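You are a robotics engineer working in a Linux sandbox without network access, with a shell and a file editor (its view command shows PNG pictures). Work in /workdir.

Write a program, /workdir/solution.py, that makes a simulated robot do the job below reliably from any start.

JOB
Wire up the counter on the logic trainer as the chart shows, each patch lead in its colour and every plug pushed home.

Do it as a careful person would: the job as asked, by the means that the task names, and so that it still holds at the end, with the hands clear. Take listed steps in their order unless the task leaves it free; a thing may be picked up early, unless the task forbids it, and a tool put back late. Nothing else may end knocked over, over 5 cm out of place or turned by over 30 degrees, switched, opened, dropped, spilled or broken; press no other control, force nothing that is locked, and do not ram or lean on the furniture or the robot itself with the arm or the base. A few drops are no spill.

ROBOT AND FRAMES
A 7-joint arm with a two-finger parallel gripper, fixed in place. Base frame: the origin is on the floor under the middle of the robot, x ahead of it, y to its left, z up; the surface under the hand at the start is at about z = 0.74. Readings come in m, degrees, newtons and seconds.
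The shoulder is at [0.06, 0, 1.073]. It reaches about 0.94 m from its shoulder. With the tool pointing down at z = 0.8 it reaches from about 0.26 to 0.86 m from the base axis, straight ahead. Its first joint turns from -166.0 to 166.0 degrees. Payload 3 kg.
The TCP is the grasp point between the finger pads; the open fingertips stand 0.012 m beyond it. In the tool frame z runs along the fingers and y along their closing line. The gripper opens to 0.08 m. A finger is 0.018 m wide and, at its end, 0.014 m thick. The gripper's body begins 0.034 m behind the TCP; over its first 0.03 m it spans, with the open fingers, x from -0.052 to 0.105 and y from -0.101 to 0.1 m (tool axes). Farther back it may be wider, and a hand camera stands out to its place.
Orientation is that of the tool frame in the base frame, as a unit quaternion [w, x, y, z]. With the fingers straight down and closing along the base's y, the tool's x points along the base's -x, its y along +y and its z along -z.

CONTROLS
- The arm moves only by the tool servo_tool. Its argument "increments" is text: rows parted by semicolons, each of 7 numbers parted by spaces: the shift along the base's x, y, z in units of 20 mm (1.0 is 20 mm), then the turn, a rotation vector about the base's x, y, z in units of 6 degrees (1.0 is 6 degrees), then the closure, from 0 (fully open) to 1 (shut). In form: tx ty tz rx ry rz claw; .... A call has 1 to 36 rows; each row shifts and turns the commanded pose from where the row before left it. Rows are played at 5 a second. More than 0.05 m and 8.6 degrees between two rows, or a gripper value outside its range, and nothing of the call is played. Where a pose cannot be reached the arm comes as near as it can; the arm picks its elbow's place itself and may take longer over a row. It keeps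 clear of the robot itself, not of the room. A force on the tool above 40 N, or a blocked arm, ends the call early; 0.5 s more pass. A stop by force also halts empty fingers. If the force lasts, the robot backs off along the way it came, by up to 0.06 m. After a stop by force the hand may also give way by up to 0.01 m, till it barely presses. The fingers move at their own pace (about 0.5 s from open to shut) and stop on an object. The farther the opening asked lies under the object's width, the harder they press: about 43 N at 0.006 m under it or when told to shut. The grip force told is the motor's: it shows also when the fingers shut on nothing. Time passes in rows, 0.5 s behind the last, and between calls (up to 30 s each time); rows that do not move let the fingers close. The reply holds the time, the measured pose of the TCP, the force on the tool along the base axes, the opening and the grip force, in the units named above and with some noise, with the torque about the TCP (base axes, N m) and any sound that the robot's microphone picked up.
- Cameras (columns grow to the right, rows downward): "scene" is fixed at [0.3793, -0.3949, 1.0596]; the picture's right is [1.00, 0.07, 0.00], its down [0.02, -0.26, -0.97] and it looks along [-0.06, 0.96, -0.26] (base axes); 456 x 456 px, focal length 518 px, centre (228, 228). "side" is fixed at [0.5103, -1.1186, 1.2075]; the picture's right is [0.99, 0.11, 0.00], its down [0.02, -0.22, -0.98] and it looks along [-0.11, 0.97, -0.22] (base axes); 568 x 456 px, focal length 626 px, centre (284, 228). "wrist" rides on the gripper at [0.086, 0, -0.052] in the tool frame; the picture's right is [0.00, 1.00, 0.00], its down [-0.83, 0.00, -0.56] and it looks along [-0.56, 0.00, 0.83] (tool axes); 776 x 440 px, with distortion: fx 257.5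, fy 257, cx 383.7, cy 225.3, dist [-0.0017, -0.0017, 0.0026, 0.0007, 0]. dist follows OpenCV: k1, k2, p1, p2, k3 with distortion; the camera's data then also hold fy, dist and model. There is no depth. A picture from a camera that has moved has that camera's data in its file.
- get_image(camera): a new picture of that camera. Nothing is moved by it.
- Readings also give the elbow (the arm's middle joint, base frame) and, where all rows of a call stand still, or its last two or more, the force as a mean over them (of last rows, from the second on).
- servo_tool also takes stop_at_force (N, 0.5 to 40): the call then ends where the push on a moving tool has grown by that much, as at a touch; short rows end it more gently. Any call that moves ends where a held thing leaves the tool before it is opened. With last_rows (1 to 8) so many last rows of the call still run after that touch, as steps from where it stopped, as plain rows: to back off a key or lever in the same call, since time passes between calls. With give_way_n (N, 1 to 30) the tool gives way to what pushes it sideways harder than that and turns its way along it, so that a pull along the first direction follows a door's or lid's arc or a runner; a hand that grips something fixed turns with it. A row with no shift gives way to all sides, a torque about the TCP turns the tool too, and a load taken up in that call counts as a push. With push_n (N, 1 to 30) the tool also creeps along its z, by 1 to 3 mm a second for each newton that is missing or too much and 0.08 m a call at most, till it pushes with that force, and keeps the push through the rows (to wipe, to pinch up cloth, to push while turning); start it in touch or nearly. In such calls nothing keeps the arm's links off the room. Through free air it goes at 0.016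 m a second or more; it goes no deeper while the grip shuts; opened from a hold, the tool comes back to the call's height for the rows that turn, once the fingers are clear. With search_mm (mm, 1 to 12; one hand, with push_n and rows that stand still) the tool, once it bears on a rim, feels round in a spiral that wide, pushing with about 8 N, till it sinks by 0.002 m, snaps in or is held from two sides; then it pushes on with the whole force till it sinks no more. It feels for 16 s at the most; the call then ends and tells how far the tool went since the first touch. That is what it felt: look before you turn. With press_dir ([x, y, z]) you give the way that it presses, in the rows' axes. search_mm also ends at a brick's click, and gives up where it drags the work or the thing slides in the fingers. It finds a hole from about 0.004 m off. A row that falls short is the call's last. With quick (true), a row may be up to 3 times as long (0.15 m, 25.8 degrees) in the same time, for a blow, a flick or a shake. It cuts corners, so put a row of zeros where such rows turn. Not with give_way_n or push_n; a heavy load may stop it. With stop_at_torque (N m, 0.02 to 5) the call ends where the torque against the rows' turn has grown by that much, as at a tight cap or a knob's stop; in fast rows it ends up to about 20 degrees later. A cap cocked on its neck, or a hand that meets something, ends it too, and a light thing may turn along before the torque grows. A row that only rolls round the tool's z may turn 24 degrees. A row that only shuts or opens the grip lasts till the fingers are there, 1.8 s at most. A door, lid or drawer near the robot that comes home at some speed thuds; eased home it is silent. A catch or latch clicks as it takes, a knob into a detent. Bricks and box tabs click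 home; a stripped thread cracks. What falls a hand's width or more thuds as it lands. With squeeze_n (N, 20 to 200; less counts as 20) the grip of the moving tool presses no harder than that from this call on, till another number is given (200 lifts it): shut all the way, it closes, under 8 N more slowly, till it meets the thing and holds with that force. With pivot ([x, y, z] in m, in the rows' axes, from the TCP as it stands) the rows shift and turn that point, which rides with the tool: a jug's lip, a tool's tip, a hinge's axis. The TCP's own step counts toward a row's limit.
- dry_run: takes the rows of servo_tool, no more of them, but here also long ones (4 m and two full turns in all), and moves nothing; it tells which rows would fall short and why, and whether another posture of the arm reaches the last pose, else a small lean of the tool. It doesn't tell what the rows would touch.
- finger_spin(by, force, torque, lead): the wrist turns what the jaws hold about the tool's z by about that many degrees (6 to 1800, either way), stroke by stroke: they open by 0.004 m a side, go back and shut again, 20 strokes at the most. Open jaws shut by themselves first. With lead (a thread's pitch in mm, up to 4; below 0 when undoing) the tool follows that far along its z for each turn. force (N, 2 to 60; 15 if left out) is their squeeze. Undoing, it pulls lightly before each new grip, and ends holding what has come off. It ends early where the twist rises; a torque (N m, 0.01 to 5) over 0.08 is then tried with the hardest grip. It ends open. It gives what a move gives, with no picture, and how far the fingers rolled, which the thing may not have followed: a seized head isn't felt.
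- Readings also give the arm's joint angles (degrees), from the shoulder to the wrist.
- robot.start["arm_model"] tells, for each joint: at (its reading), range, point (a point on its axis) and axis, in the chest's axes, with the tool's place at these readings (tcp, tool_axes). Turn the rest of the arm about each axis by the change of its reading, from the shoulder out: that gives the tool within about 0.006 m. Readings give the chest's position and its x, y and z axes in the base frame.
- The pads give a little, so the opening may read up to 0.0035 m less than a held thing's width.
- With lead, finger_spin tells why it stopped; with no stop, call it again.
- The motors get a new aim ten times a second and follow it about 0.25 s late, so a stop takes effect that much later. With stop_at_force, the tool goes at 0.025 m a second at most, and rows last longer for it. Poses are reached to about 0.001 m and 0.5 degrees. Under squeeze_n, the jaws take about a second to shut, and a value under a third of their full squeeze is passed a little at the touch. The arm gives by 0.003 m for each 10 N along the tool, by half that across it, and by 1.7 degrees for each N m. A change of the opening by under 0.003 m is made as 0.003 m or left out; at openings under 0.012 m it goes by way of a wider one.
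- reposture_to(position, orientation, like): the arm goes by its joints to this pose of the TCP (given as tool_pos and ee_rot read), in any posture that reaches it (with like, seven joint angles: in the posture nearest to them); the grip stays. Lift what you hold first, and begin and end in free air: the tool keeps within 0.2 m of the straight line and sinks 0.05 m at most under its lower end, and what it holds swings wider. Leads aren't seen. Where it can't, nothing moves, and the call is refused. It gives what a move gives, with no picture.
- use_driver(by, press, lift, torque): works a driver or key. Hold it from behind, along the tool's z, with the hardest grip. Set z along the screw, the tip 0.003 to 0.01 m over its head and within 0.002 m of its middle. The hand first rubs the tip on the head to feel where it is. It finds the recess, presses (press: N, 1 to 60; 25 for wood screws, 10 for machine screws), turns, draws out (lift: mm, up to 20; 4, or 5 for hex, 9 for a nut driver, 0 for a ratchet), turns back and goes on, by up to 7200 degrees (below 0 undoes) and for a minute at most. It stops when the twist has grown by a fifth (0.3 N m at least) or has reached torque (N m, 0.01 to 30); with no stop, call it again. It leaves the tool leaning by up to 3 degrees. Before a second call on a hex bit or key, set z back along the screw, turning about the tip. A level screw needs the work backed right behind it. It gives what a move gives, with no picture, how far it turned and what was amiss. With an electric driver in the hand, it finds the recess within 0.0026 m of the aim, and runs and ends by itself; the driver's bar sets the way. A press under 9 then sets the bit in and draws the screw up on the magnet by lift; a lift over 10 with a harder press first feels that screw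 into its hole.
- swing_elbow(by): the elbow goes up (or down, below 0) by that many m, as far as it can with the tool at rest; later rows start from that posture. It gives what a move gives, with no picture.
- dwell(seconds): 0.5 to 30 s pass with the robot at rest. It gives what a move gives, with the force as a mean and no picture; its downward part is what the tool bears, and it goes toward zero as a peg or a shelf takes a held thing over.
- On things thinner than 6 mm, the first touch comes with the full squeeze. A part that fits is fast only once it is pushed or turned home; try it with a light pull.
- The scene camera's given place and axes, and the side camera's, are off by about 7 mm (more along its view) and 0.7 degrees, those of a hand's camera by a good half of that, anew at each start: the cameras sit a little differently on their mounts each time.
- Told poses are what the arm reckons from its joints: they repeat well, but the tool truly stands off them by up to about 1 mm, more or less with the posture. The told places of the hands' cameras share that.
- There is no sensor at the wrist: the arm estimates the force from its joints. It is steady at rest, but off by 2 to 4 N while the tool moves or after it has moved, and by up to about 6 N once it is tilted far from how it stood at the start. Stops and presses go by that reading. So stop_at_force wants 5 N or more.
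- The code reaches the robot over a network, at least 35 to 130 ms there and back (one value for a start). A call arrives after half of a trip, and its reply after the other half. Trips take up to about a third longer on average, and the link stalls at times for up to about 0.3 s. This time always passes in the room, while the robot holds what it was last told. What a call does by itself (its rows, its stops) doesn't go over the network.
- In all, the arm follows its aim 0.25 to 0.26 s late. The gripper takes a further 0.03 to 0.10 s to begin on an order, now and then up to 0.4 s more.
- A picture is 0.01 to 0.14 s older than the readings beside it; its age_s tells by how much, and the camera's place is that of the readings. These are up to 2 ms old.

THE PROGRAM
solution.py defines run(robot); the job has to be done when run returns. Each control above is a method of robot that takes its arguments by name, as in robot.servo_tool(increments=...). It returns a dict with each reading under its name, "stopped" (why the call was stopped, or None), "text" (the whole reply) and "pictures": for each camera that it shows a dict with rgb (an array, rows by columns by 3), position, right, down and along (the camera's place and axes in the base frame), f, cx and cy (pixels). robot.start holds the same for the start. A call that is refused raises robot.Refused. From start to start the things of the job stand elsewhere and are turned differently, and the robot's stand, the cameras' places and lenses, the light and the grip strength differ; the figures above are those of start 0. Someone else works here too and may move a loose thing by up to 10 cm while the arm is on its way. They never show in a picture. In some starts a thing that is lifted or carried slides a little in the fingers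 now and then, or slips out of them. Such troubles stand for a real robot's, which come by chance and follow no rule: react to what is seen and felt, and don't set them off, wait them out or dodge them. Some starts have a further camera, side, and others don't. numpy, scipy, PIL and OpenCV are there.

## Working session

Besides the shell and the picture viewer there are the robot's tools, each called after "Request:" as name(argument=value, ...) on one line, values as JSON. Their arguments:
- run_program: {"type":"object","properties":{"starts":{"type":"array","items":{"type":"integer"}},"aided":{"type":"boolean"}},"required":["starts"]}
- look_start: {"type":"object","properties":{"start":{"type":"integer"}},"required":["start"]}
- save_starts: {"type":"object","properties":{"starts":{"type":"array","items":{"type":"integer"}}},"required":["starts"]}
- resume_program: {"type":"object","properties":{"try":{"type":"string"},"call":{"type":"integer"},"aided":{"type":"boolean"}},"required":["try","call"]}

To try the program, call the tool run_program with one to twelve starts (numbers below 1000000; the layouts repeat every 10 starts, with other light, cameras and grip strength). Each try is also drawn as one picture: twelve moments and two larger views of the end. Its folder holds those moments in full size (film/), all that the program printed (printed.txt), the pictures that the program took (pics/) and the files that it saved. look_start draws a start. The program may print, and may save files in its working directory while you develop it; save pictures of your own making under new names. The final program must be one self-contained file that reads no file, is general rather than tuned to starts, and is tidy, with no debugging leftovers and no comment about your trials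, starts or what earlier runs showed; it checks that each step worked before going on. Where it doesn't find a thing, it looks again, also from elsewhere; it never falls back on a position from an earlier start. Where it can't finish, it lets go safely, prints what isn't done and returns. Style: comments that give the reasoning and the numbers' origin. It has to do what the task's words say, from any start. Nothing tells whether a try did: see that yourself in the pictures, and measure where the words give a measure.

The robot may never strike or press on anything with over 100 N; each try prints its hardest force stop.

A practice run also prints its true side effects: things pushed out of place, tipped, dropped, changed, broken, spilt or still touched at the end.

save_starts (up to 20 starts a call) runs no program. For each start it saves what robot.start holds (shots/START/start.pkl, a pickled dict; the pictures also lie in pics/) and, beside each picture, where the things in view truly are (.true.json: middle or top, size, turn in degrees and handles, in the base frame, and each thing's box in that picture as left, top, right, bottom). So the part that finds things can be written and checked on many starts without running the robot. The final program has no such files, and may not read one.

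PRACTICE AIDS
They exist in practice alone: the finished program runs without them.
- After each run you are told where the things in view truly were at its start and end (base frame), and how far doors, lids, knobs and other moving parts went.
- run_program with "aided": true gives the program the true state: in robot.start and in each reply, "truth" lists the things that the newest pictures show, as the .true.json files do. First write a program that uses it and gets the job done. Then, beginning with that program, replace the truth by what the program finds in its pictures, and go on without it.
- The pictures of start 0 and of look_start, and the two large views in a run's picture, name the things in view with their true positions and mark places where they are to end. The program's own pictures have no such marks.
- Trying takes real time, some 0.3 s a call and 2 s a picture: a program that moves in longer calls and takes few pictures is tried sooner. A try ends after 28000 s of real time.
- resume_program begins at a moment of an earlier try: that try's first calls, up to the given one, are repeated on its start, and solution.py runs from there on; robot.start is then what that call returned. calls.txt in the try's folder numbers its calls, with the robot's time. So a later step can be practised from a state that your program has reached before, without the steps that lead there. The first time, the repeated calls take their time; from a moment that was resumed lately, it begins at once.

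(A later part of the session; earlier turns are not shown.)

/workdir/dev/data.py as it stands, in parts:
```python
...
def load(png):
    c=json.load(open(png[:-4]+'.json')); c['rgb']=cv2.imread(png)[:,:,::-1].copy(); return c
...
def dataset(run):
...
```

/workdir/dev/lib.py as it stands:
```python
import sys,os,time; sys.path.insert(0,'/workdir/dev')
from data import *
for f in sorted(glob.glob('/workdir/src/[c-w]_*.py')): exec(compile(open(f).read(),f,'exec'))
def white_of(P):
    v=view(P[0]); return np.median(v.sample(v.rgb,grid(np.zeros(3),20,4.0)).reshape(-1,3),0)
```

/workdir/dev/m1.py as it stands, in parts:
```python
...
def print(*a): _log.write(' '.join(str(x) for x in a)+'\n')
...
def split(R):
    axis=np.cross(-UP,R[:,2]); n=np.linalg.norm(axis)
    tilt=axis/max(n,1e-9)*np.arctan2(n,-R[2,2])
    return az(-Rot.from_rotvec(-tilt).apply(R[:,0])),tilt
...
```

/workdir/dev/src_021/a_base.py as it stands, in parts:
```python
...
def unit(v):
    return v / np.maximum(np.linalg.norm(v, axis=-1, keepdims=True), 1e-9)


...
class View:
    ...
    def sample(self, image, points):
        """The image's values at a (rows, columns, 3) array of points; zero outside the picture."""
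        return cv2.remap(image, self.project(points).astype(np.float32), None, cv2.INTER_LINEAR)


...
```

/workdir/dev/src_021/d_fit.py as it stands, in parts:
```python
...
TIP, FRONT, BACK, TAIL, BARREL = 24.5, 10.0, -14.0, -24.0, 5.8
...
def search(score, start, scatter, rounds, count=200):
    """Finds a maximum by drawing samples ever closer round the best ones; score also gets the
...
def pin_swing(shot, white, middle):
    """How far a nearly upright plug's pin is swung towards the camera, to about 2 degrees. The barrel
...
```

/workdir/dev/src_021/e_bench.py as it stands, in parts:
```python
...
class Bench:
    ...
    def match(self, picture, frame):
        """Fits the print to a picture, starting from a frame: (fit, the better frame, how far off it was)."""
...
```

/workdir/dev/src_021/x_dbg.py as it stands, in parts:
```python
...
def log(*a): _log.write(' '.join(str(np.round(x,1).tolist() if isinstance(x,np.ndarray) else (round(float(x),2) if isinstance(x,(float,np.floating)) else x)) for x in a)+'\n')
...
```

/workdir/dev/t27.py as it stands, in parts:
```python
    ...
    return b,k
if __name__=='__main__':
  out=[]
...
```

View /workdir/view/out.png

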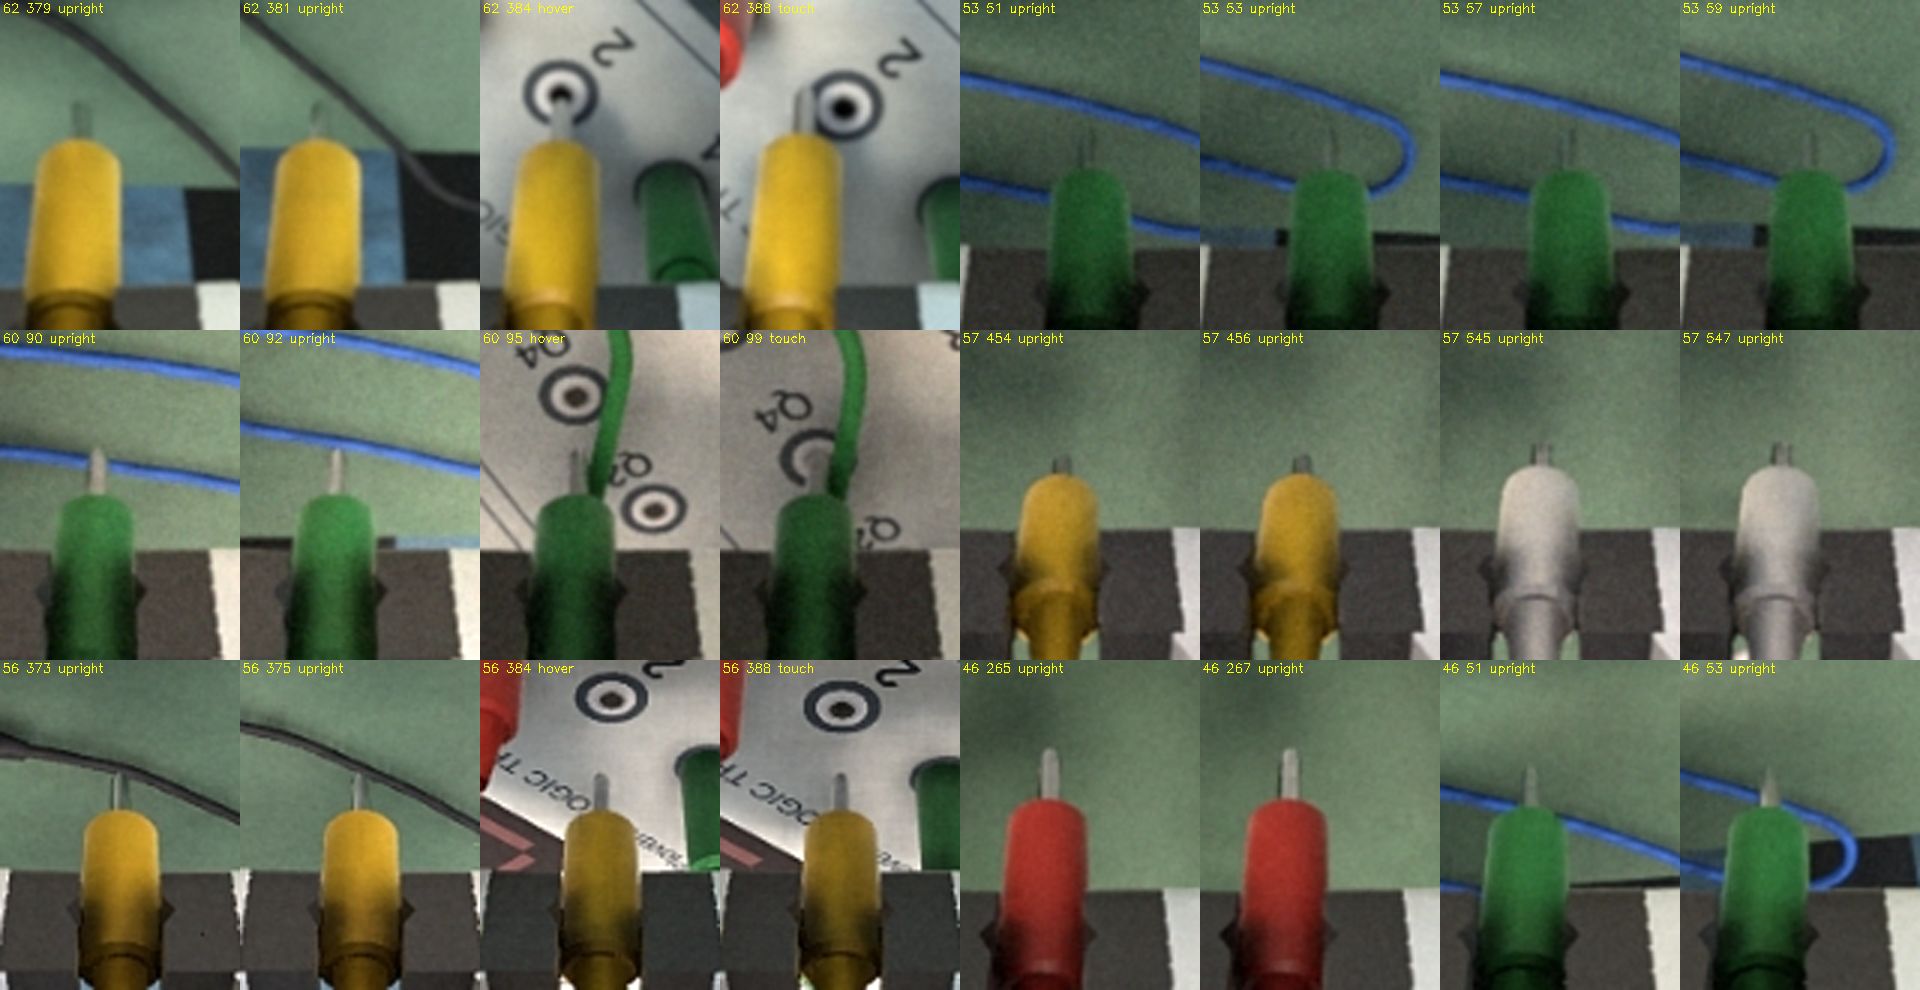

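```bash
cd /workdir/dev; cat > t39.py <<'E'
from lib import *
# collect upright shots with truth
out=[]
for run in sorted(glob.glob('/workdir/runs/01[6-8]_*')+glob.glob('/workdir/runs/02[01]_*')):
    try: P=dataset(run)
    except Exception: continue
    white=white_of(P); Pn={p['n']:p for p in P}
    L=open(run+'/log.txt').read().split('\n'); n=0; cur=None
    for i,l in enumerate(L):
        m=re.match(r'\s+(\d+) (serv|repo)',l)
        if m: n=int(m.group(1))
        if run.endswith('021_start58') and n>200: break
        if l.startswith('   flat'):
            m=re.search(r'c (\[.*?\]) tilt (\d+)',L[i+1]); cur=None
            if m and int(m.group(2))<40 and np.linalg.norm(eval(m.group(1)))<35 and n+1 in Pn:
                cur=dict(run=run[-11:],n=n+1,middle=np.array(eval(re.search(r'\[.*?\]',l).group(0))),c=np.array(eval(m.group(1))),tilt=int(m.group(2)),white=white,shots=[Pn[n+1]],hover=None); out.append(cur)
        elif cur and l.startswith('## upright') and n+1 in Pn and Pn[n+1] is not cur['shots'][-1]: cur['shots'].append(Pn[n+1])
        elif cur and l.startswith('## hover') and cur['hover'] is None and n+1 in Pn: cur['hover']=Pn[n+1]
for o in out:
    def S(p):
        v=view(p); v.rgb=v.rgb.copy(); v.picture=None; return v,p['place'],p['axes']
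    o['shots']=[S(p) for p in o['shots']]; o['hover']=o['hover'] and S(o['hover'])
pickle.dump(out,open('/tmp/t39.pkl','wb')); print(len(out))
E
python3 t39.py
cat > t40.py <<'E'
from lib import *
D=pickle.load(open('/tmp/t39.pkl','rb'))
def new(shots,white,middle,root=(1.0,2.2),thr=0.5,add=0.3):
    lengths,asides=np.arange(1,14,0.25),np.arange(-4.5,4.6,0.5)
    alike=0;power=0
    for view,place,axes in shots:
        rim=place+axes@(middle+[BARREL,0,FRONT]); ray=unit(rim-view.place)
        onward=unit(axes[:,2]-ray*(ray@axes[:,2]))
        strip=view.sample(np.log(cv2.GaussianBlur(view.rgb.astype(np.float32),(0,0),0.7)+6),rim+lengths[:,None,None]*onward+np.outer(asides,axes[:,1]))
        grey=strip.mean(2)
        ridge=grey-cv2.GaussianBlur(grey,(11,1),sigmaX=2.5,borderType=cv2.BORDER_REFLECT)
        ridge=ridge*(np.abs(asides)<=3)
        t=ridge[(lengths>=root[0])&(lengths<=root[1])].mean(0)
        fit=ridge@t/(t@t)
        noise=np.mean((ridge-np.outer(np.clip(fit,0,1),t))**2)+1e-5
        alike=alike+(t@t)/noise*(np.clip(fit,0,1)-thr)
    shown=lengths[np.cumsum(alike).argmax()]
    swings=np.arange(-25,26); angles=np.arccos(ray@axes[:,2])+np.radians(swings)
    return np.interp(shown+add,(TIP-FRONT-1.8)*np.sin(angles)+1.8-BARREL*np.cos(angles),swings)
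def report(name,f):
    e=np.array([f(d) for d in D]); t=np.array([d['tilt'] for d in D]); small=t<=2
    err=np.where(small,e,np.abs(e)-t)
    print(name,'bias %.1f'%np.median(e[small]),'mad %.1f'%np.median(np.abs(e[small]-np.median(e[small]))),'n>4',(np.abs(err)>4).sum(),'n>7',(np.abs(err)>7).sum(),'of',len(e)); return e,err
if __name__=='__main__':
    e0,_=report('old',lambda d:pin_swing(d['shots'][0],d['white'],d['middle']))
    for thr in (.35,.5):
        e1,r1=report('new1',lambda d:new(d['shots'][:1],d['white'],d['middle'],thr=thr,add=1))
        e2,r2=report('newall',lambda d:new(d['shots'],d['white'],d['middle'],thr=thr,add=1))
        e3,r3=report('new+hover',lambda d:new(d['shots'][:1]+([d['hover']] if d['hover'] else []),d['white'],d['middle'],thr=thr,add=1))
    for d,a,b,c,x,r in zip(D,e0,e1,e2,e3,r1):
        if abs(r)>5 or d['tilt']>6: print(d['run'],d['n'],d['tilt'],np.round([a,b,c,x]),len(d['shots']))
E
python3 t40.py
```

```text
343
old bias -1.3 mad 1.7 n>4 98 n>7 54 of 343
new1 bias -1.5 mad 2.5 n>4 103 n>7 46 of 343
newall bias -1.6 mad 2.4 n>4 96 n>7 41 of 343
new+hover bias -1.4 mad 2.2 n>4 94 n>7 39 of 343
new1 bias -2.6 mad 2.8 n>4 130 n>7 65 of 343
newall bias -2.8 mad 2.9 n>4 134 n>7 64 of 343
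new+hover bias -2.6 mad 2.7 n>4 125 n>7 59 of 343
017_start30 50 1 [-8. -8. -8. -8.] 1
017_start30 84 0 [-7. -6. -6. -6.] 1
017_start30 261 0 [-6. -7. -7. -7.] 1
017_start30 284 1 [-7. -7. -7. -7.] 1
017_start30 318 16 [-18.  -2.  -2.  -1.] 1
017_start30 332 17 [13. -7. -7. -7.] 1
017_start30 360 0 [-6. -7. -7. -7.] 1
017_start30 399 0 [-6. -7. -7. -7.] 1
017_start30 443 0 [-7. -6. -6. -6.] 1
017_start30 482 6 [-11. -11. -11. -11.] 1
017_start30 519 0 [-7. -7. -7. -7.] 1
017_start30 558 0 [-6. -6. -6. -6.] 1
017_start31 205 2 [ -3. -14. -14. -12.] 1
017_start31 244 0 [-2. -5. -5. -5.] 1
017_start31 359 0 [  0. -12. -12. -12.] 1
017_start31 455 3 [-6. -8. -8. -8.] 1
017_start31 478 17 [-17. -16. -16. -16.] 1
017_start31 539 1 [16. -5. -5. -5.] 1
017_start31 585 0 [ -2. -12. -12. -12.] 1
017_start31 620 0 [-2. -7. -7. -6.] 1
017_start31 666 0 [-5. -9. -9. -9.] 1
017_start32 536 2 [-4. -5. -5. -5.] 1
017_start32 573 0 [ -1. -14. -14. -14.] 1
017_start32 674 0 [ -1. -11. -11. -11.] 1
017_start33 281 1 [25. -8. -8. -6.] 1
017_start34 52 0 [-11. -10. -10. -10.] 1
017_start34 75 1 [-6. -7. -7. -7.] 1
017_start34 127 1 [ -1. -10. -10.  -9.] 1
017_start34 200 0 [-3. -6. -6. -6.] 1
017_start34 273 0 [-3. -6. -6. -6.] 1
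017_start34 287 0 [-1. -7. -7. -7.] 1
017_start34 505 23 [ 25. -21. -21. -21.] 1
017_start35 50 0 [-3. -7. -7. -7.] 1
017_start35 85 1 [-3. -6. -6. -6.] 1
017_start35 227 0 [ -2. -14. -14. -14.] 1
017_start35 389 13 [-15. -15. -15. -15.] 1
017_start35 412 12 [-14. -13. -13. -13.] 1
017_start35 476 19 [-18. -19. -19. -19.] 1
017_start35 555 6 [  8.  -1.  -1. -11.] 1
017_start35 603 0 [-3. -7. -7. -7.] 1
017_start35 643 1 [-2. -7. -7. -7.] 1
017_start35 657 0 [-2. -7. -7. -7.] 1
017_start36 50 0 [ -6. -12. -12. -12.] 1
017_start36 84 1 [  0. -13. -13. -12.] 1
017_start36 107 0 [ -6. -13. -13. -13.] 1
017_start36 268 1 [-5. -6. -6. -6.] 1
017_start37 96 0 [25. -9. -9. -9.] 1
017_start37 375 5 [ -7. -12. -12. -12.] 1
017_start37 398 4 [ -6. -14. -14. -14.] 1
017_start37 421 9 [-12. -12. -12. -12.] 1
017_start37 471 3 [-4. -8. -8. -8.] 1
017_start37 494 7 [ -8. -10. -10. -10.] 1
017_start37 517 7 [-12. -14. -14. -14.] 1
017_start37 558 6 [-10. -14. -14. -14.] 1
017_start37 595 0 [-2. -5. -5. -5.] 1
017_start38 50 1 [ -1. -16. -16. -14.] 1
017_start38 199 1 [  1. -12. -12. -11.] 1
017_start39 54 1 [-12. -11. -11. -11.] 1
017_start39 88 0 [-15. -16. -16. -16.] 1
017_start39 102 0 [-13. -16. -16. -16.] 1
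017_start39 116 0 [ 2. -8. -8. -6.] 1
017_start39 530 7 [12. -8. -8. -8.] 1
017_start39 553 13 [-17. -16. -16. -16.] 1
017_start39 642 1 [-1. -7. -7. -7.] 1
018_start40 51 1 [-0. -9. -9. -9.] 1
018_start40 92 1 [-3. -8. -8. -8.] 1
018_start40 404 1 [25. 25. 25.  0.] 1
018_start40 592 0 [ -1. -10. -10. -10.] 1
018_start41 51 0 [ -1. -14. -14. -14.] 1
018_start41 251 18 [ 25. -19. -19. -19.] 1
018_start41 315 1 [ -5. -11. -11. -11.] 1
018_start41 400 10 [-13. -12. -12. -12.] 1
018_start41 542 7 [-10.  -9.  -9.  -9.] 1
018_start41 592 1 [-10. -12. -12. -12.] 1
018_start41 682 0 [-7. -8. -8. -8.] 1
018_start41 739 2 [-11. -14. -14. -12.] 1
018_start41 823 2 [-6. -5. -5. -5.] 1
018_start42 92 1 [ 12. -10. -10. -10.] 1
018_start42 294 1 [-2. -6. -6. -6.] 1
018_start42 383 0 [ 0. -6. -6. -6.] 1
018_start43 51 0 [21. -5. -5. -4.] 1
018_start43 691 1 [ 0. -9. -9. -9.] 1
018_start43 732 0 [ 2. -7. -7. -7.] 1
018_start43 778 0 [  0. -10. -10. -10.] 1
018_start44 145 9 [25. -2. -2. -2.] 1
018_start45 844 15 [12. 11. 11. 11.] 1
020_start46 98 0 [ -7. -12. -10. -11.] 2
020_start46 265 8 [6. 7. 6. 7.] 2
020_start46 457 1 [-4. -5. -5. -5.] 1
020_start46 587 0 [-2. -7. -7. -7.] 1
020_start46 630 7 [ 2. -4. -4. -4.] 1
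020_start47 91 1 [-16. -14.  -5. -13.] 2
020_start48 51 0 [-1. -6. -6. -6.] 1
020_start48 91 0 [ -4. -10. -10. -10.] 1
020_start48 467 9 [ -9. -10. -10. -10.] 2
020_start53 51 0 [ 25. -10.  -5. -10.] 2
020_start53 99 0 [ 25. -12.  -7. -12.] 2
020_start53 105 0 [25. -8. -7. -8.] 2
020_start53 272 1 [-2. -6. -6. -6.] 1
020_start53 429 16 [-17. -16. -16. -16.] 2
020_start54 91 1 [-8. -6. -5. -6.] 2
020_start54 472 1 [-5. -7. -7. -7.] 1
021_start55 368 1 [ -0. -10. -10. -10.] 1
021_start55 612 0 [-0. -6. -6. -6.] 1
021_start56 95 1 [-2. -7. -7. -5.] 1
021_start56 379 1 [ 9. -9. -9. -3.] 2
021_start56 873 8 [-13. -13. -13. -13.] 1
021_start56 952 0 [-4. -9. -9. -9.] 1
021_start57 51 6 [  5. -12. -12. -12.] 1
021_start57 454 12 [-12. -12. -12. -12.] 2
021_start57 545 8 [ -9. -10.  -9. -10.] 2
021_start58 54 0 [  0. -15. -15. -15.] 1
021_start58 93 0 [-1. -5. -5. -5.] 1
021_start59 51 0 [-9. -9. -8. -9.] 2
021_start59 93 0 [-10.  -8.  -8.  -8.] 2
021_start59 426 0 [-4. -7. -7. -7.] 1
021_start60 51 0 [-2. -6. -6. -6.] 1
021_start60 90 1 [ -9. -15. -15. -15.] 2
021_start60 574 1 [-0. -6. -6. -5.] 1
021_start61 51 1 [ -7. -13. -13. -13.] 1
021_start61 284 0 [-2. -6. -6. -5.] 1
021_start61 457 0 [-4. -6. -6. -6.] 2
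021_start62 51 0 [ 25.  -7. -15.  -7.] 2
021_start62 379 1 [-13.   7.   7.   7.] 2
021_start62 571 0 [ 25. -14. -17. -14.] 2
021_start62 822 0 [-7. -6.  1. -6.] 2
021_start62 1466 0 [ 22. -12. -10. -12.] 2
```

```bash
cd /workdir; wc -l src/*.py; cat build.sh; sed -n 1,320p src/f_job.py
```

```text
  288 src/a_base.py
   36 src/b_cal.py
   35 src/c_see.py
  230 src/d_fit.py
  133 src/e_bench.py
  618 src/f_job.py
   37 src/x_dbg.py
 1377 total
#!/bin/bash
# build.sh [final | exp.py]
cd /workdir/src
if [ "$1" = final ]; then cat [a-w]_*.py | grep -v '#D$' | cat -s | python3 -c "
import sys,re
s=sys.stdin.read()
s=re.sub(r'\n+(?=(def |class ))','\n\n\n',s)
print(s.rstrip())" > ../solution.py
elif [ -n "$1" ]; then cat [a-w]_*.py x_dbg.py ../dev/harness.py ../dev/$1 > ../solution.py
else cat [a-w]_*.py x_dbg.py > ../solution.py; fi
python3 -m py_compile ../solution.py && wc -l ../solution.py


# A yard is a stretch of free mat on which a lead is laid out: the places of its far and its near plug.
FRONT_YARD = np.array([(-140, -145, 0), (-30, -145, 0)], float)
LEFT_YARD = np.array([(-325, -95, 0), (-220, 20, 0)], float)
SPARE_YARD = np.array([(110, -140, 0), (-120, -160, 0)], float)
# The chart: colour, first socket, second socket. The two leads that lie in front of the case go first,
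# since the hand could not reach them past a full row of display sockets.
LEADS = [('green', '4', 'Q4'), ('blue', '8', 'Q8'), ('red', 'Q1', '1'), ('yellow', 'Q2', '2'),
         ('white', 'CLK', 'SLOW'), ('black', 'CLEAR', 'OUT')]
# Where the camera points at each socket, so that the fingers pass between the neighbours, the hand
# stays clear of the chart and the button, and the cord leaves on the side of its other end.
SIDES = {'8': 45, '4': 45, '2': -45, '1': -45, 'Q8': -120, 'Q4': -120, 'Q2': 0, 'Q1': 0,
         'CLK': 0, 'SLOW': -115, 'CLEAR': -30, 'OUT': -110}
# Places on the case's top edge where a plug can be swung upright, and the azimuth into the case.
# The camera comes down over the panel there, so they lie between the rows of sockets.
LANES = [(np.array([x, y, 0.0]), side) for x, y, side in
         ((100, -85, 90), (-86, -85, 90), (-140, 13, 0), (-140, -62, 0), (140, -12, 180))]
GRIP = np.array([-0.5, 0.0, 7.0])       # where the barrel is pinched, in the tool's frame
LOW = 70.0                              # the tool's height while it draws a lead over the table
HIGH = 115.0                            # and over the panel, where the loops of cord stand 80 mm high
HANGING = 385.0                         # where a whole lead hangs clear above those loops
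SEATED = 28.0                           # the tool's height at a plug that is home
STILL = [(np.zeros(3), np.zeros(3))]


def at_height(place, height):
    return np.r_[place[:2], height]


class Scene:
    """Pictures of one moment, and what they show of a lead."""

    def __init__(self, bench, pictures):
        self.bench, self.views = bench, [bench.view(picture) for picture in pictures]
        self.likes = {colour: [likeness(view.rgb, bench.white, colour) for view in self.views] for colour, _, _ in LEADS}

    def join(self, other):
        self.views += other.views
        self.likes = {colour: likes + other.likes[colour] for colour, likes in self.likes.items()}

    def plugs(self, colour, middle, reach):
        """The loose plugs of a colour. A true one fits by 0.6 to 1, a false one by less and 0.2 under it,
        and it lies within a cord's length of its lead's other end."""
        anchors = [SOCKETS[socket] for socket, lead in self.bench.filled.items() if lead == colour]
        plugs = [plug for plug in find_plugs(self.views, self.likes[colour], middle, reach)
                 if self.bench.clearance(plug.middle[None]) > 1 and plug.fit > 0.3
                 and all(np.linalg.norm(plug.middle - anchor) < CORD - TAIL for anchor in anchors)]
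        log('   plugs', colour, [(round(float(p.fit), 2), np.round(p.middle).astype(int).tolist(), round(azimuth(p.axis)), round(np.degrees(np.arcsin(-p.axis[2])))) for p in plugs[:3]])  #D
        return [plug for plug in plugs[:2 - len(anchors)] if plug.fit > max(0.5, plugs[0].fit - 0.2)]

    def cord(self, colour, start, direction, length):
        return trace_cord(self.views, self.likes[colour], start, direction, length)

    def clutter(self, colour, middle):
        """Points, 2 mm apart, of the other leads round a place."""
        likes = np.max([likes for other, likes in self.likes.items() if other != colour], 0)
        points = np.vstack([grid(at_height(middle, ground(middle) + height), 25, 2.0) for height in (2, 6, 10)])
        return points[agreement(self.views, likes, points) > 0.4]


def caught(points, place, axes, opening, margin=0.0):
    """How many of these points the fingers would land on or close on."""
    x, y, z = ((points - place) @ axes).T
    return np.sum((np.abs(x) < 9 + margin) & (np.abs(y) < opening / 2 + 14 + margin) & (z < 13 + margin))


class Job:
    def __init__(self, robot):
        self.arm = Arm(robot)
        robot.arm = self.arm  #D
        self.bench = Bench(self.arm)
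        self.hints = {}     # colour: where its loose plug was last seen or laid
        self.random = np.random.default_rng(0)
        log('## frame', self.arm.frame.origin, self.arm.frame.yaw, 'mount', self.bench.mount * 10, 'edges', [np.round([self.bench.inside(e, np.array(p)) for p in ([-150, 0, 0], [150, 0, 0], [0, -150, 0])]).tolist() for e in self.bench.edges])  #D

    def tag(self, *tag):  #D
        self.arm.robot.tag = tag  #D

    def yard(self, places):
        """A yard kept off the table's edge and the wall by three times the scatter of a hanging plug."""
        return self.bench.keep_off(places, front=72, wall=95)

    def rise(self, height):
        if self.arm.place[2] < height - 2:
            self.arm.move(at_height(self.arm.place, height), speed=120)

    def withdraw(self):
        """Lifts the open hand clear. Where a loop of cord hooks onto a finger, the hand backs out
        sideways before it could lift the case (12 N), and False is given."""
        arm = self.arm
        for tries, way in enumerate((1, -1, -1, 1)):
            if arm.place[2] > 145 or arm.move(at_height(arm.place, 150), speed=25, stop_at_force=9):
                return tries == 0
            log('## hooked', arm.place, arm.force); scene_(arm, '', 'hooked')  #D
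            arm.shift(-np.clip(arm.place[2] - 40, 0, 20) * UP, 40)
            arm.shift(40 * way * level(side_and_tilt(arm.axes)[0]), 25, stop_at_force=7)
        return False

    def look_from(self, places):
        """Looks down from these places, with the hand's broad side clear of the room's wall."""
        places = self.bench.keep_off(np.array(places, float), wall=135)
        self.rise(150)
        self.arm.reposture(places[0], hand(-90))
        pictures = [self.bench.look()]
        for place in places[1:]:
            self.arm.move(place, hand(-90), 200)
            pictures.append(self.bench.look())
        return Scene(self.bench, pictures)

    def survey(self):
        """Notes where each lead lies. Two rows of three views cover the table twice."""
        scene = self.look_from([(x, y, 220) for x, y in ((-220, -140), (0, -140), (200, -140), (200, 10), (0, 10), (-220, 10))])
        for colour, *sockets in LEADS:
            wired = all(socket in self.bench.filled for socket in sockets)
            plugs = [] if wired else scene.plugs(colour, np.array([-30, -50, 0]), 400)
            self.hints[colour] = plugs[0].middle if plugs else None
        return scene

    def look_near(self, spot):
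        over = self.bench.keep_off(np.array([min(spot[0], 270), min(spot[1], 30), 165]), wall=190)
        return self.look_from([over + [-55, -15, 0], over + [55, 15, 0], over + [0, -50, -15]])

    def find(self, colour):
        """The loose plugs of a colour and the scene that shows them."""
        for again in (False, True):
            if again or self.hints.get(colour) is None:
                self.survey()
            if self.hints[colour] is not None:
                scene = self.look_near(self.hints[colour])
                plugs = scene.plugs(colour, self.hints[colour], 150)
                if plugs:
                    return plugs, scene
        raise Trouble('no loose plug is found')

    def plan_grasp(self, plug, others, clutter):
        """The best way to pinch a plug across its barrel, camera on the pin's side, or None:
        (cost, the tool's place, its axes, the opening, where along the plug it is pinched)."""
        side, dip = azimuth(plug.axis), np.degrees(np.arcsin(-plug.axis[2]))
        barrels = np.vstack([np.zeros((0, 3))] + [other.at(np.arange(BACK + 4, FRONT, 3)) for other in others])
        plans = []
        # A pinch at -10 leaves the barrel's front half free for the wall, and 8 mm of it between the pads.
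        # A grip that is askew by 20 degrees turns the plug as it closes, and needs a wider opening.
        for along, lean, (skew, opening) in itertools.product((-12, -10, -8, -6), (0, 10, -10, 20, -20),
                                                              ((0, 24), (0, 18), (0, 15), (20, 25), (-20, 25))):
            axes = hand(side + skew, lean)
            place = plug.at(along) - axes @ GRIP
            tips = place + hand_points(opening)[0] @ axes.T
            lift = max(0, ground(place) + 1.5 - tips[:, 2].min())       # the fingertips just clear the table
            place = place + lift * UP
            crowd = caught(clutter, place, axes, opening)       # a cord gives up to 40, a barrel more
            cost = (abs(along + 10) / 2 + abs(dip + lean - 20) / 25 + abs(lean) / 10 + abs(skew) / 8
                    + abs(24 - opening) / 4 + lift / 2 + crowd / 8)
            if lift < 4.5 and crowd < 50 and not caught(barrels, place, axes, opening, BARREL):
                gap = self.bench.room(place, axes, opening)
                if gap > 2.5:
                    plans.append((cost + 12 / gap, place, axes, opening, along))
        return min(plans, key=lambda plan: plan[0], default=None)

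    def close_on(self, place, axes):
        """Comes down gently on a place and shuts the fingers, lightly enough for a barrel to turn in them."""
        arm = self.arm
        arm.follow([(place + 40 * UP, axes), (place + 13 * UP, axes)], 100)
        arm.move(place, axes, 25, stop_at_force=8)
        if arm.place[2] > place[2] + 3.5:
            raise Trouble('something lies under the fingers')
        arm.grip(0, squeeze_n=20)

    def pick(self, colour):
        """Picks up a loose plug of that colour; gives where along it the fingers pinch, and its swing."""
        arm = self.arm
        self.tag(colour, 'find')  #D
        plugs, scene = self.find(colour)
        self.hints[colour] = plugs[0].middle
        plans = [(plan[0] - 5 * plug.fit, plug, plan) for plug in plugs for plan in
                 [self.plan_grasp(plug, [other for other in plugs if other is not plug], scene.clutter(colour, plug.middle))] if plan]
        if not plans:
            raise Trouble('the plug lies too near to something')
        _, plug, (_, place, axes, arm.opening, _) = min(plans, key=lambda plan: plan[0])
        # Two near views fix the plug to a millimetre, and show that it is still there.
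        self.tag(colour, 'near')  #D
        level_hand = hand(side_and_tilt(axes)[0])
        aside = level_hand[:, 1] * (45 if level_hand[:, 1] @ (place - [0, -120, 0]) < 0 else -45)
        arm.reposture(at_height(place + aside, ground(place) + 145), level_hand)
        pictures = [self.bench.look()]
        arm.move(self.bench.keep_off(at_height(place - 15 * level_hand[:, 0], place[2] + 75), chart=40), level_hand)
        scene = Scene(self.bench, pictures + [self.bench.look()])
        plugs = scene.plugs(colour, plug.middle, 45)
        same = [other for other in plugs if np.linalg.norm(other.middle - plug.middle) < 12 and other.axis @ plug.axis > 0.8]
        plan = same and self.plan_grasp(same[0], [other for other in plugs if other not in same], scene.clutter(colour, plug.middle))
        if not plan:
            raise Trouble('the plug is not as it seemed')
        _, place, axes, arm.opening, along = plan
        log('## grasp', place, plan[0], np.round(side_and_tilt(axes)[0]), np.round(np.linalg.norm(side_and_tilt(axes)[1])), arm.opening, along, 'crowd', caught(scene.clutter(colour, plug.middle), place, axes, arm.opening)); inhand(arm, colour, 'table')  #D
        self.close_on(place, axes)
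        if not self.has_barrel():
            arm.grip(plan[3])
            raise Trouble('the fingers missed the barrel')
        arm.move(at_height(place, max(LOW, place[2] + 70)), level_hand, 100)
        return along, swing_of(Plug(GRIP, same[0].axis @ axes))

    def has_barrel(self):
        return 8.5 < self.arm.width < 13        # the barrel reads 10 to 12, the cord 2 to 3

    def check_hold(self):
        if not self.has_barrel():
            raise Trouble('the barrel has slipped from the fingers')

    def pinch_cord(self, colour, length):
        """Takes a lead by its cord, as near to a loose plug as may be and within length of it."""
        arm = self.arm
        self.tag(colour, 'fetch')  #D
        scene, spot = self.survey(), self.hints[colour]
        if spot is None:
            raise Trouble('the lead is not found')
        scene.join(self.look_near(spot))
        plugs = scene.plugs(colour, spot, 150)
        cords = [scene.cord(colour, plug.at(TAIL), -plug.axis, length + 2 * STEP) for plug in plugs]
        plans = []
        for cord in cords:
            log('   cord', len(cord), np.round(cord[::6]).astype(int).tolist())  #D
            own = np.vstack([plug.at(np.arange(BACK, TIP, 3)) for plug in plugs] + [other for other in cords if other is not cord])
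            for i in range(3, len(cord) - 2):
                way = unit(cord[i - 2] - cord[i + 2])
                place = at_height(cord[i], max(cord[i, 2] + 4, ground(cord[i]) + 12.5))
                clutter = scene.clutter(colour, place)
                for side, opening in itertools.product((0, 180), (18, 12)):
                    axes = hand(azimuth(way) + side)
                    gap = self.bench.room(place, axes, opening)
                    if gap > 2.5 and abs(way[2]) < 0.75:
                        crowd = caught(clutter, place, axes, opening, 1) + 15 * caught(own, place, axes, opening, 3)
                        # The random part keeps a second try off the very spot where the first one failed.
                        plans.append((i * STEP / 30 + side / 180 + (18 - opening) / 4 + crowd / 4 + 15 / gap
                                      + self.random.uniform(0, 1), place, axes, opening))
        if not plans:
            raise Trouble('no free stretch of its cord is seen')
        _, place, axes, arm.opening = min(plans, key=lambda plan: plan[0])
        log('## pinch', place, side_and_tilt(axes)[0], arm.opening, min(plans, key=lambda plan: plan[0])[0])  #D
        arm.reposture(at_height(place, 150), axes)
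        self.close_on(place, axes)
        if arm.width < 1.2:
            raise Trouble('the cord is not between the fingers')

    def sides(self, socket, lean=0.0):
        """The camera's azimuths that leave the hand room at a socket, the best one first."""
        sides = [SIDES[socket] + change for change in (0, 45, -45, -90)]
        return [side for side in sides if self.bench.room(SOCKETS[socket] + SEATED * UP, hand(side, lean), 18) > 2.5] or sides[:1]

    def pull(self):
        """Pulls the held plug out of its socket, which it leaves after 11 mm. A tight one lifts the
        case instead; if it has not yielded to that weight in three seconds, False is given."""
        arm, heard, start = self.arm, len(self.arm.heard), self.arm.place
        arm.play([(2 * UP, np.zeros(3))] * 9 + STILL * 15, give_way_n=3)
        log('## pulled', arm.place - start, arm.force, arm.heard[heard:])  #D
        if 'pop' not in arm.heard[heard:]:
            arm.shift(-18 * UP, 10)
        return 'pop' in arm.heard[heard:]

    def press_again(self):
        """Pushes a held plug home that a tug may have raised in its socket, and lets go of it."""
        self.arm.play(STILL * 10, push_n=29, give_way_n=3, press_dir=[0, 0, -1])
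        self.ease_off()
        self.arm.grip(18)
        return self.withdraw()

    def regrip(self, socket, deed):
        """Grips a plug in its socket by the barrel and does a deed with it; tells whether that worked.
        A finger may land on the cord, so side after side is tried."""
        arm, place = self.arm, SOCKETS[socket] + SEATED * UP
        self.tag(self.bench.filled[socket], 'unplug')  #D
        for side in self.sides(socket):
            arm.opening, axes = 18, hand(side)
            arm.reposture(at_height(place, 150), axes)
            arm.move(at_height(place, 85), axes, 60, rest=1)
            self.bench.look(tolerance=0)
            arm.move(place, axes, 25, stop_at_force=8)
            log('## unplug', deed.__name__, socket, side, arm.place)  #D
            if arm.place[2] < SEATED + 4:
                arm.grip(0, squeeze_n=200)
                if self.has_barrel() and deed():
                    return True
                arm.grip(18)
            self.withdraw()
        return False

    def draw_out(self, colour, yard):
        """Draws the held lead slowly out from among the others and lays it in its yard. Where it
        catches, it is eased and drawn from another side; 7 N would not yet move a plug or the case."""
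        arm, start = self.arm, self.arm.place
        self.rise(start[2] + 30)
        for aside in ((0, 0, 0), (-80, 0, 0), (80, -40, 0), (0, -90, 0)):
            if arm.move(at_height(start + aside, HANGING), speed=25, stop_at_force=7):
                self.let_go(colour, None, yard)
                return
            log('## caught', arm.place, arm.force); scene_(arm, colour, 'caught')  #D
            arm.shift(-np.clip(arm.place[2] - HIGH, 0, 50) * UP)
        self.put_down(colour, arm.place, arm.axes)

    def lay(self, colour, yard):
        """Lifts the whole lead over everything and lays its far end in the yard, pin trailing."""
        arm, way = self.arm, unit(yard[1] - yard[0])
        axes = hand(azimuth(way))
        # The lead hangs 290 mm down and 40 mm behind, and swings once a second; easing each move
        # over that time leaves it hanging still.
        arm.move(at_height(arm.place, HANGING), speed=130, ease=5)
        arm.move(yard[0] + 16 * way + HANGING * UP, axes, 130, ease=5)
        if arm.width < 1.2:
            raise Trouble('the lead has slipped out')
        scene_(arm, colour, 'hang')  #D
        arm.follow([(yard[0] + ahead * way + height * UP, axes) for ahead, height in
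                    ((16, 275), (28, 247), (120, 228), (170, 150))], 80, ease=3)
        scene_(arm, colour, 'laid')  #D
        self.hints[colour] = yard.mean(0)

    def put_down(self, colour, spot, axes):
        """Lowers what is held over a spot till it bears or the hand is near something, and lets go."""
        arm = self.arm
        heights = np.arange(LOW, ground(spot) + 13, -4.0)
        free = list(itertools.takewhile(lambda z: self.bench.room(at_height(spot, z), axes, 26) > 4, heights))
        arm.follow([(at_height(spot, max(arm.place[2], LOW)), axes), (at_height(spot, min(free[:10], default=LOW)), axes)], 80)
```

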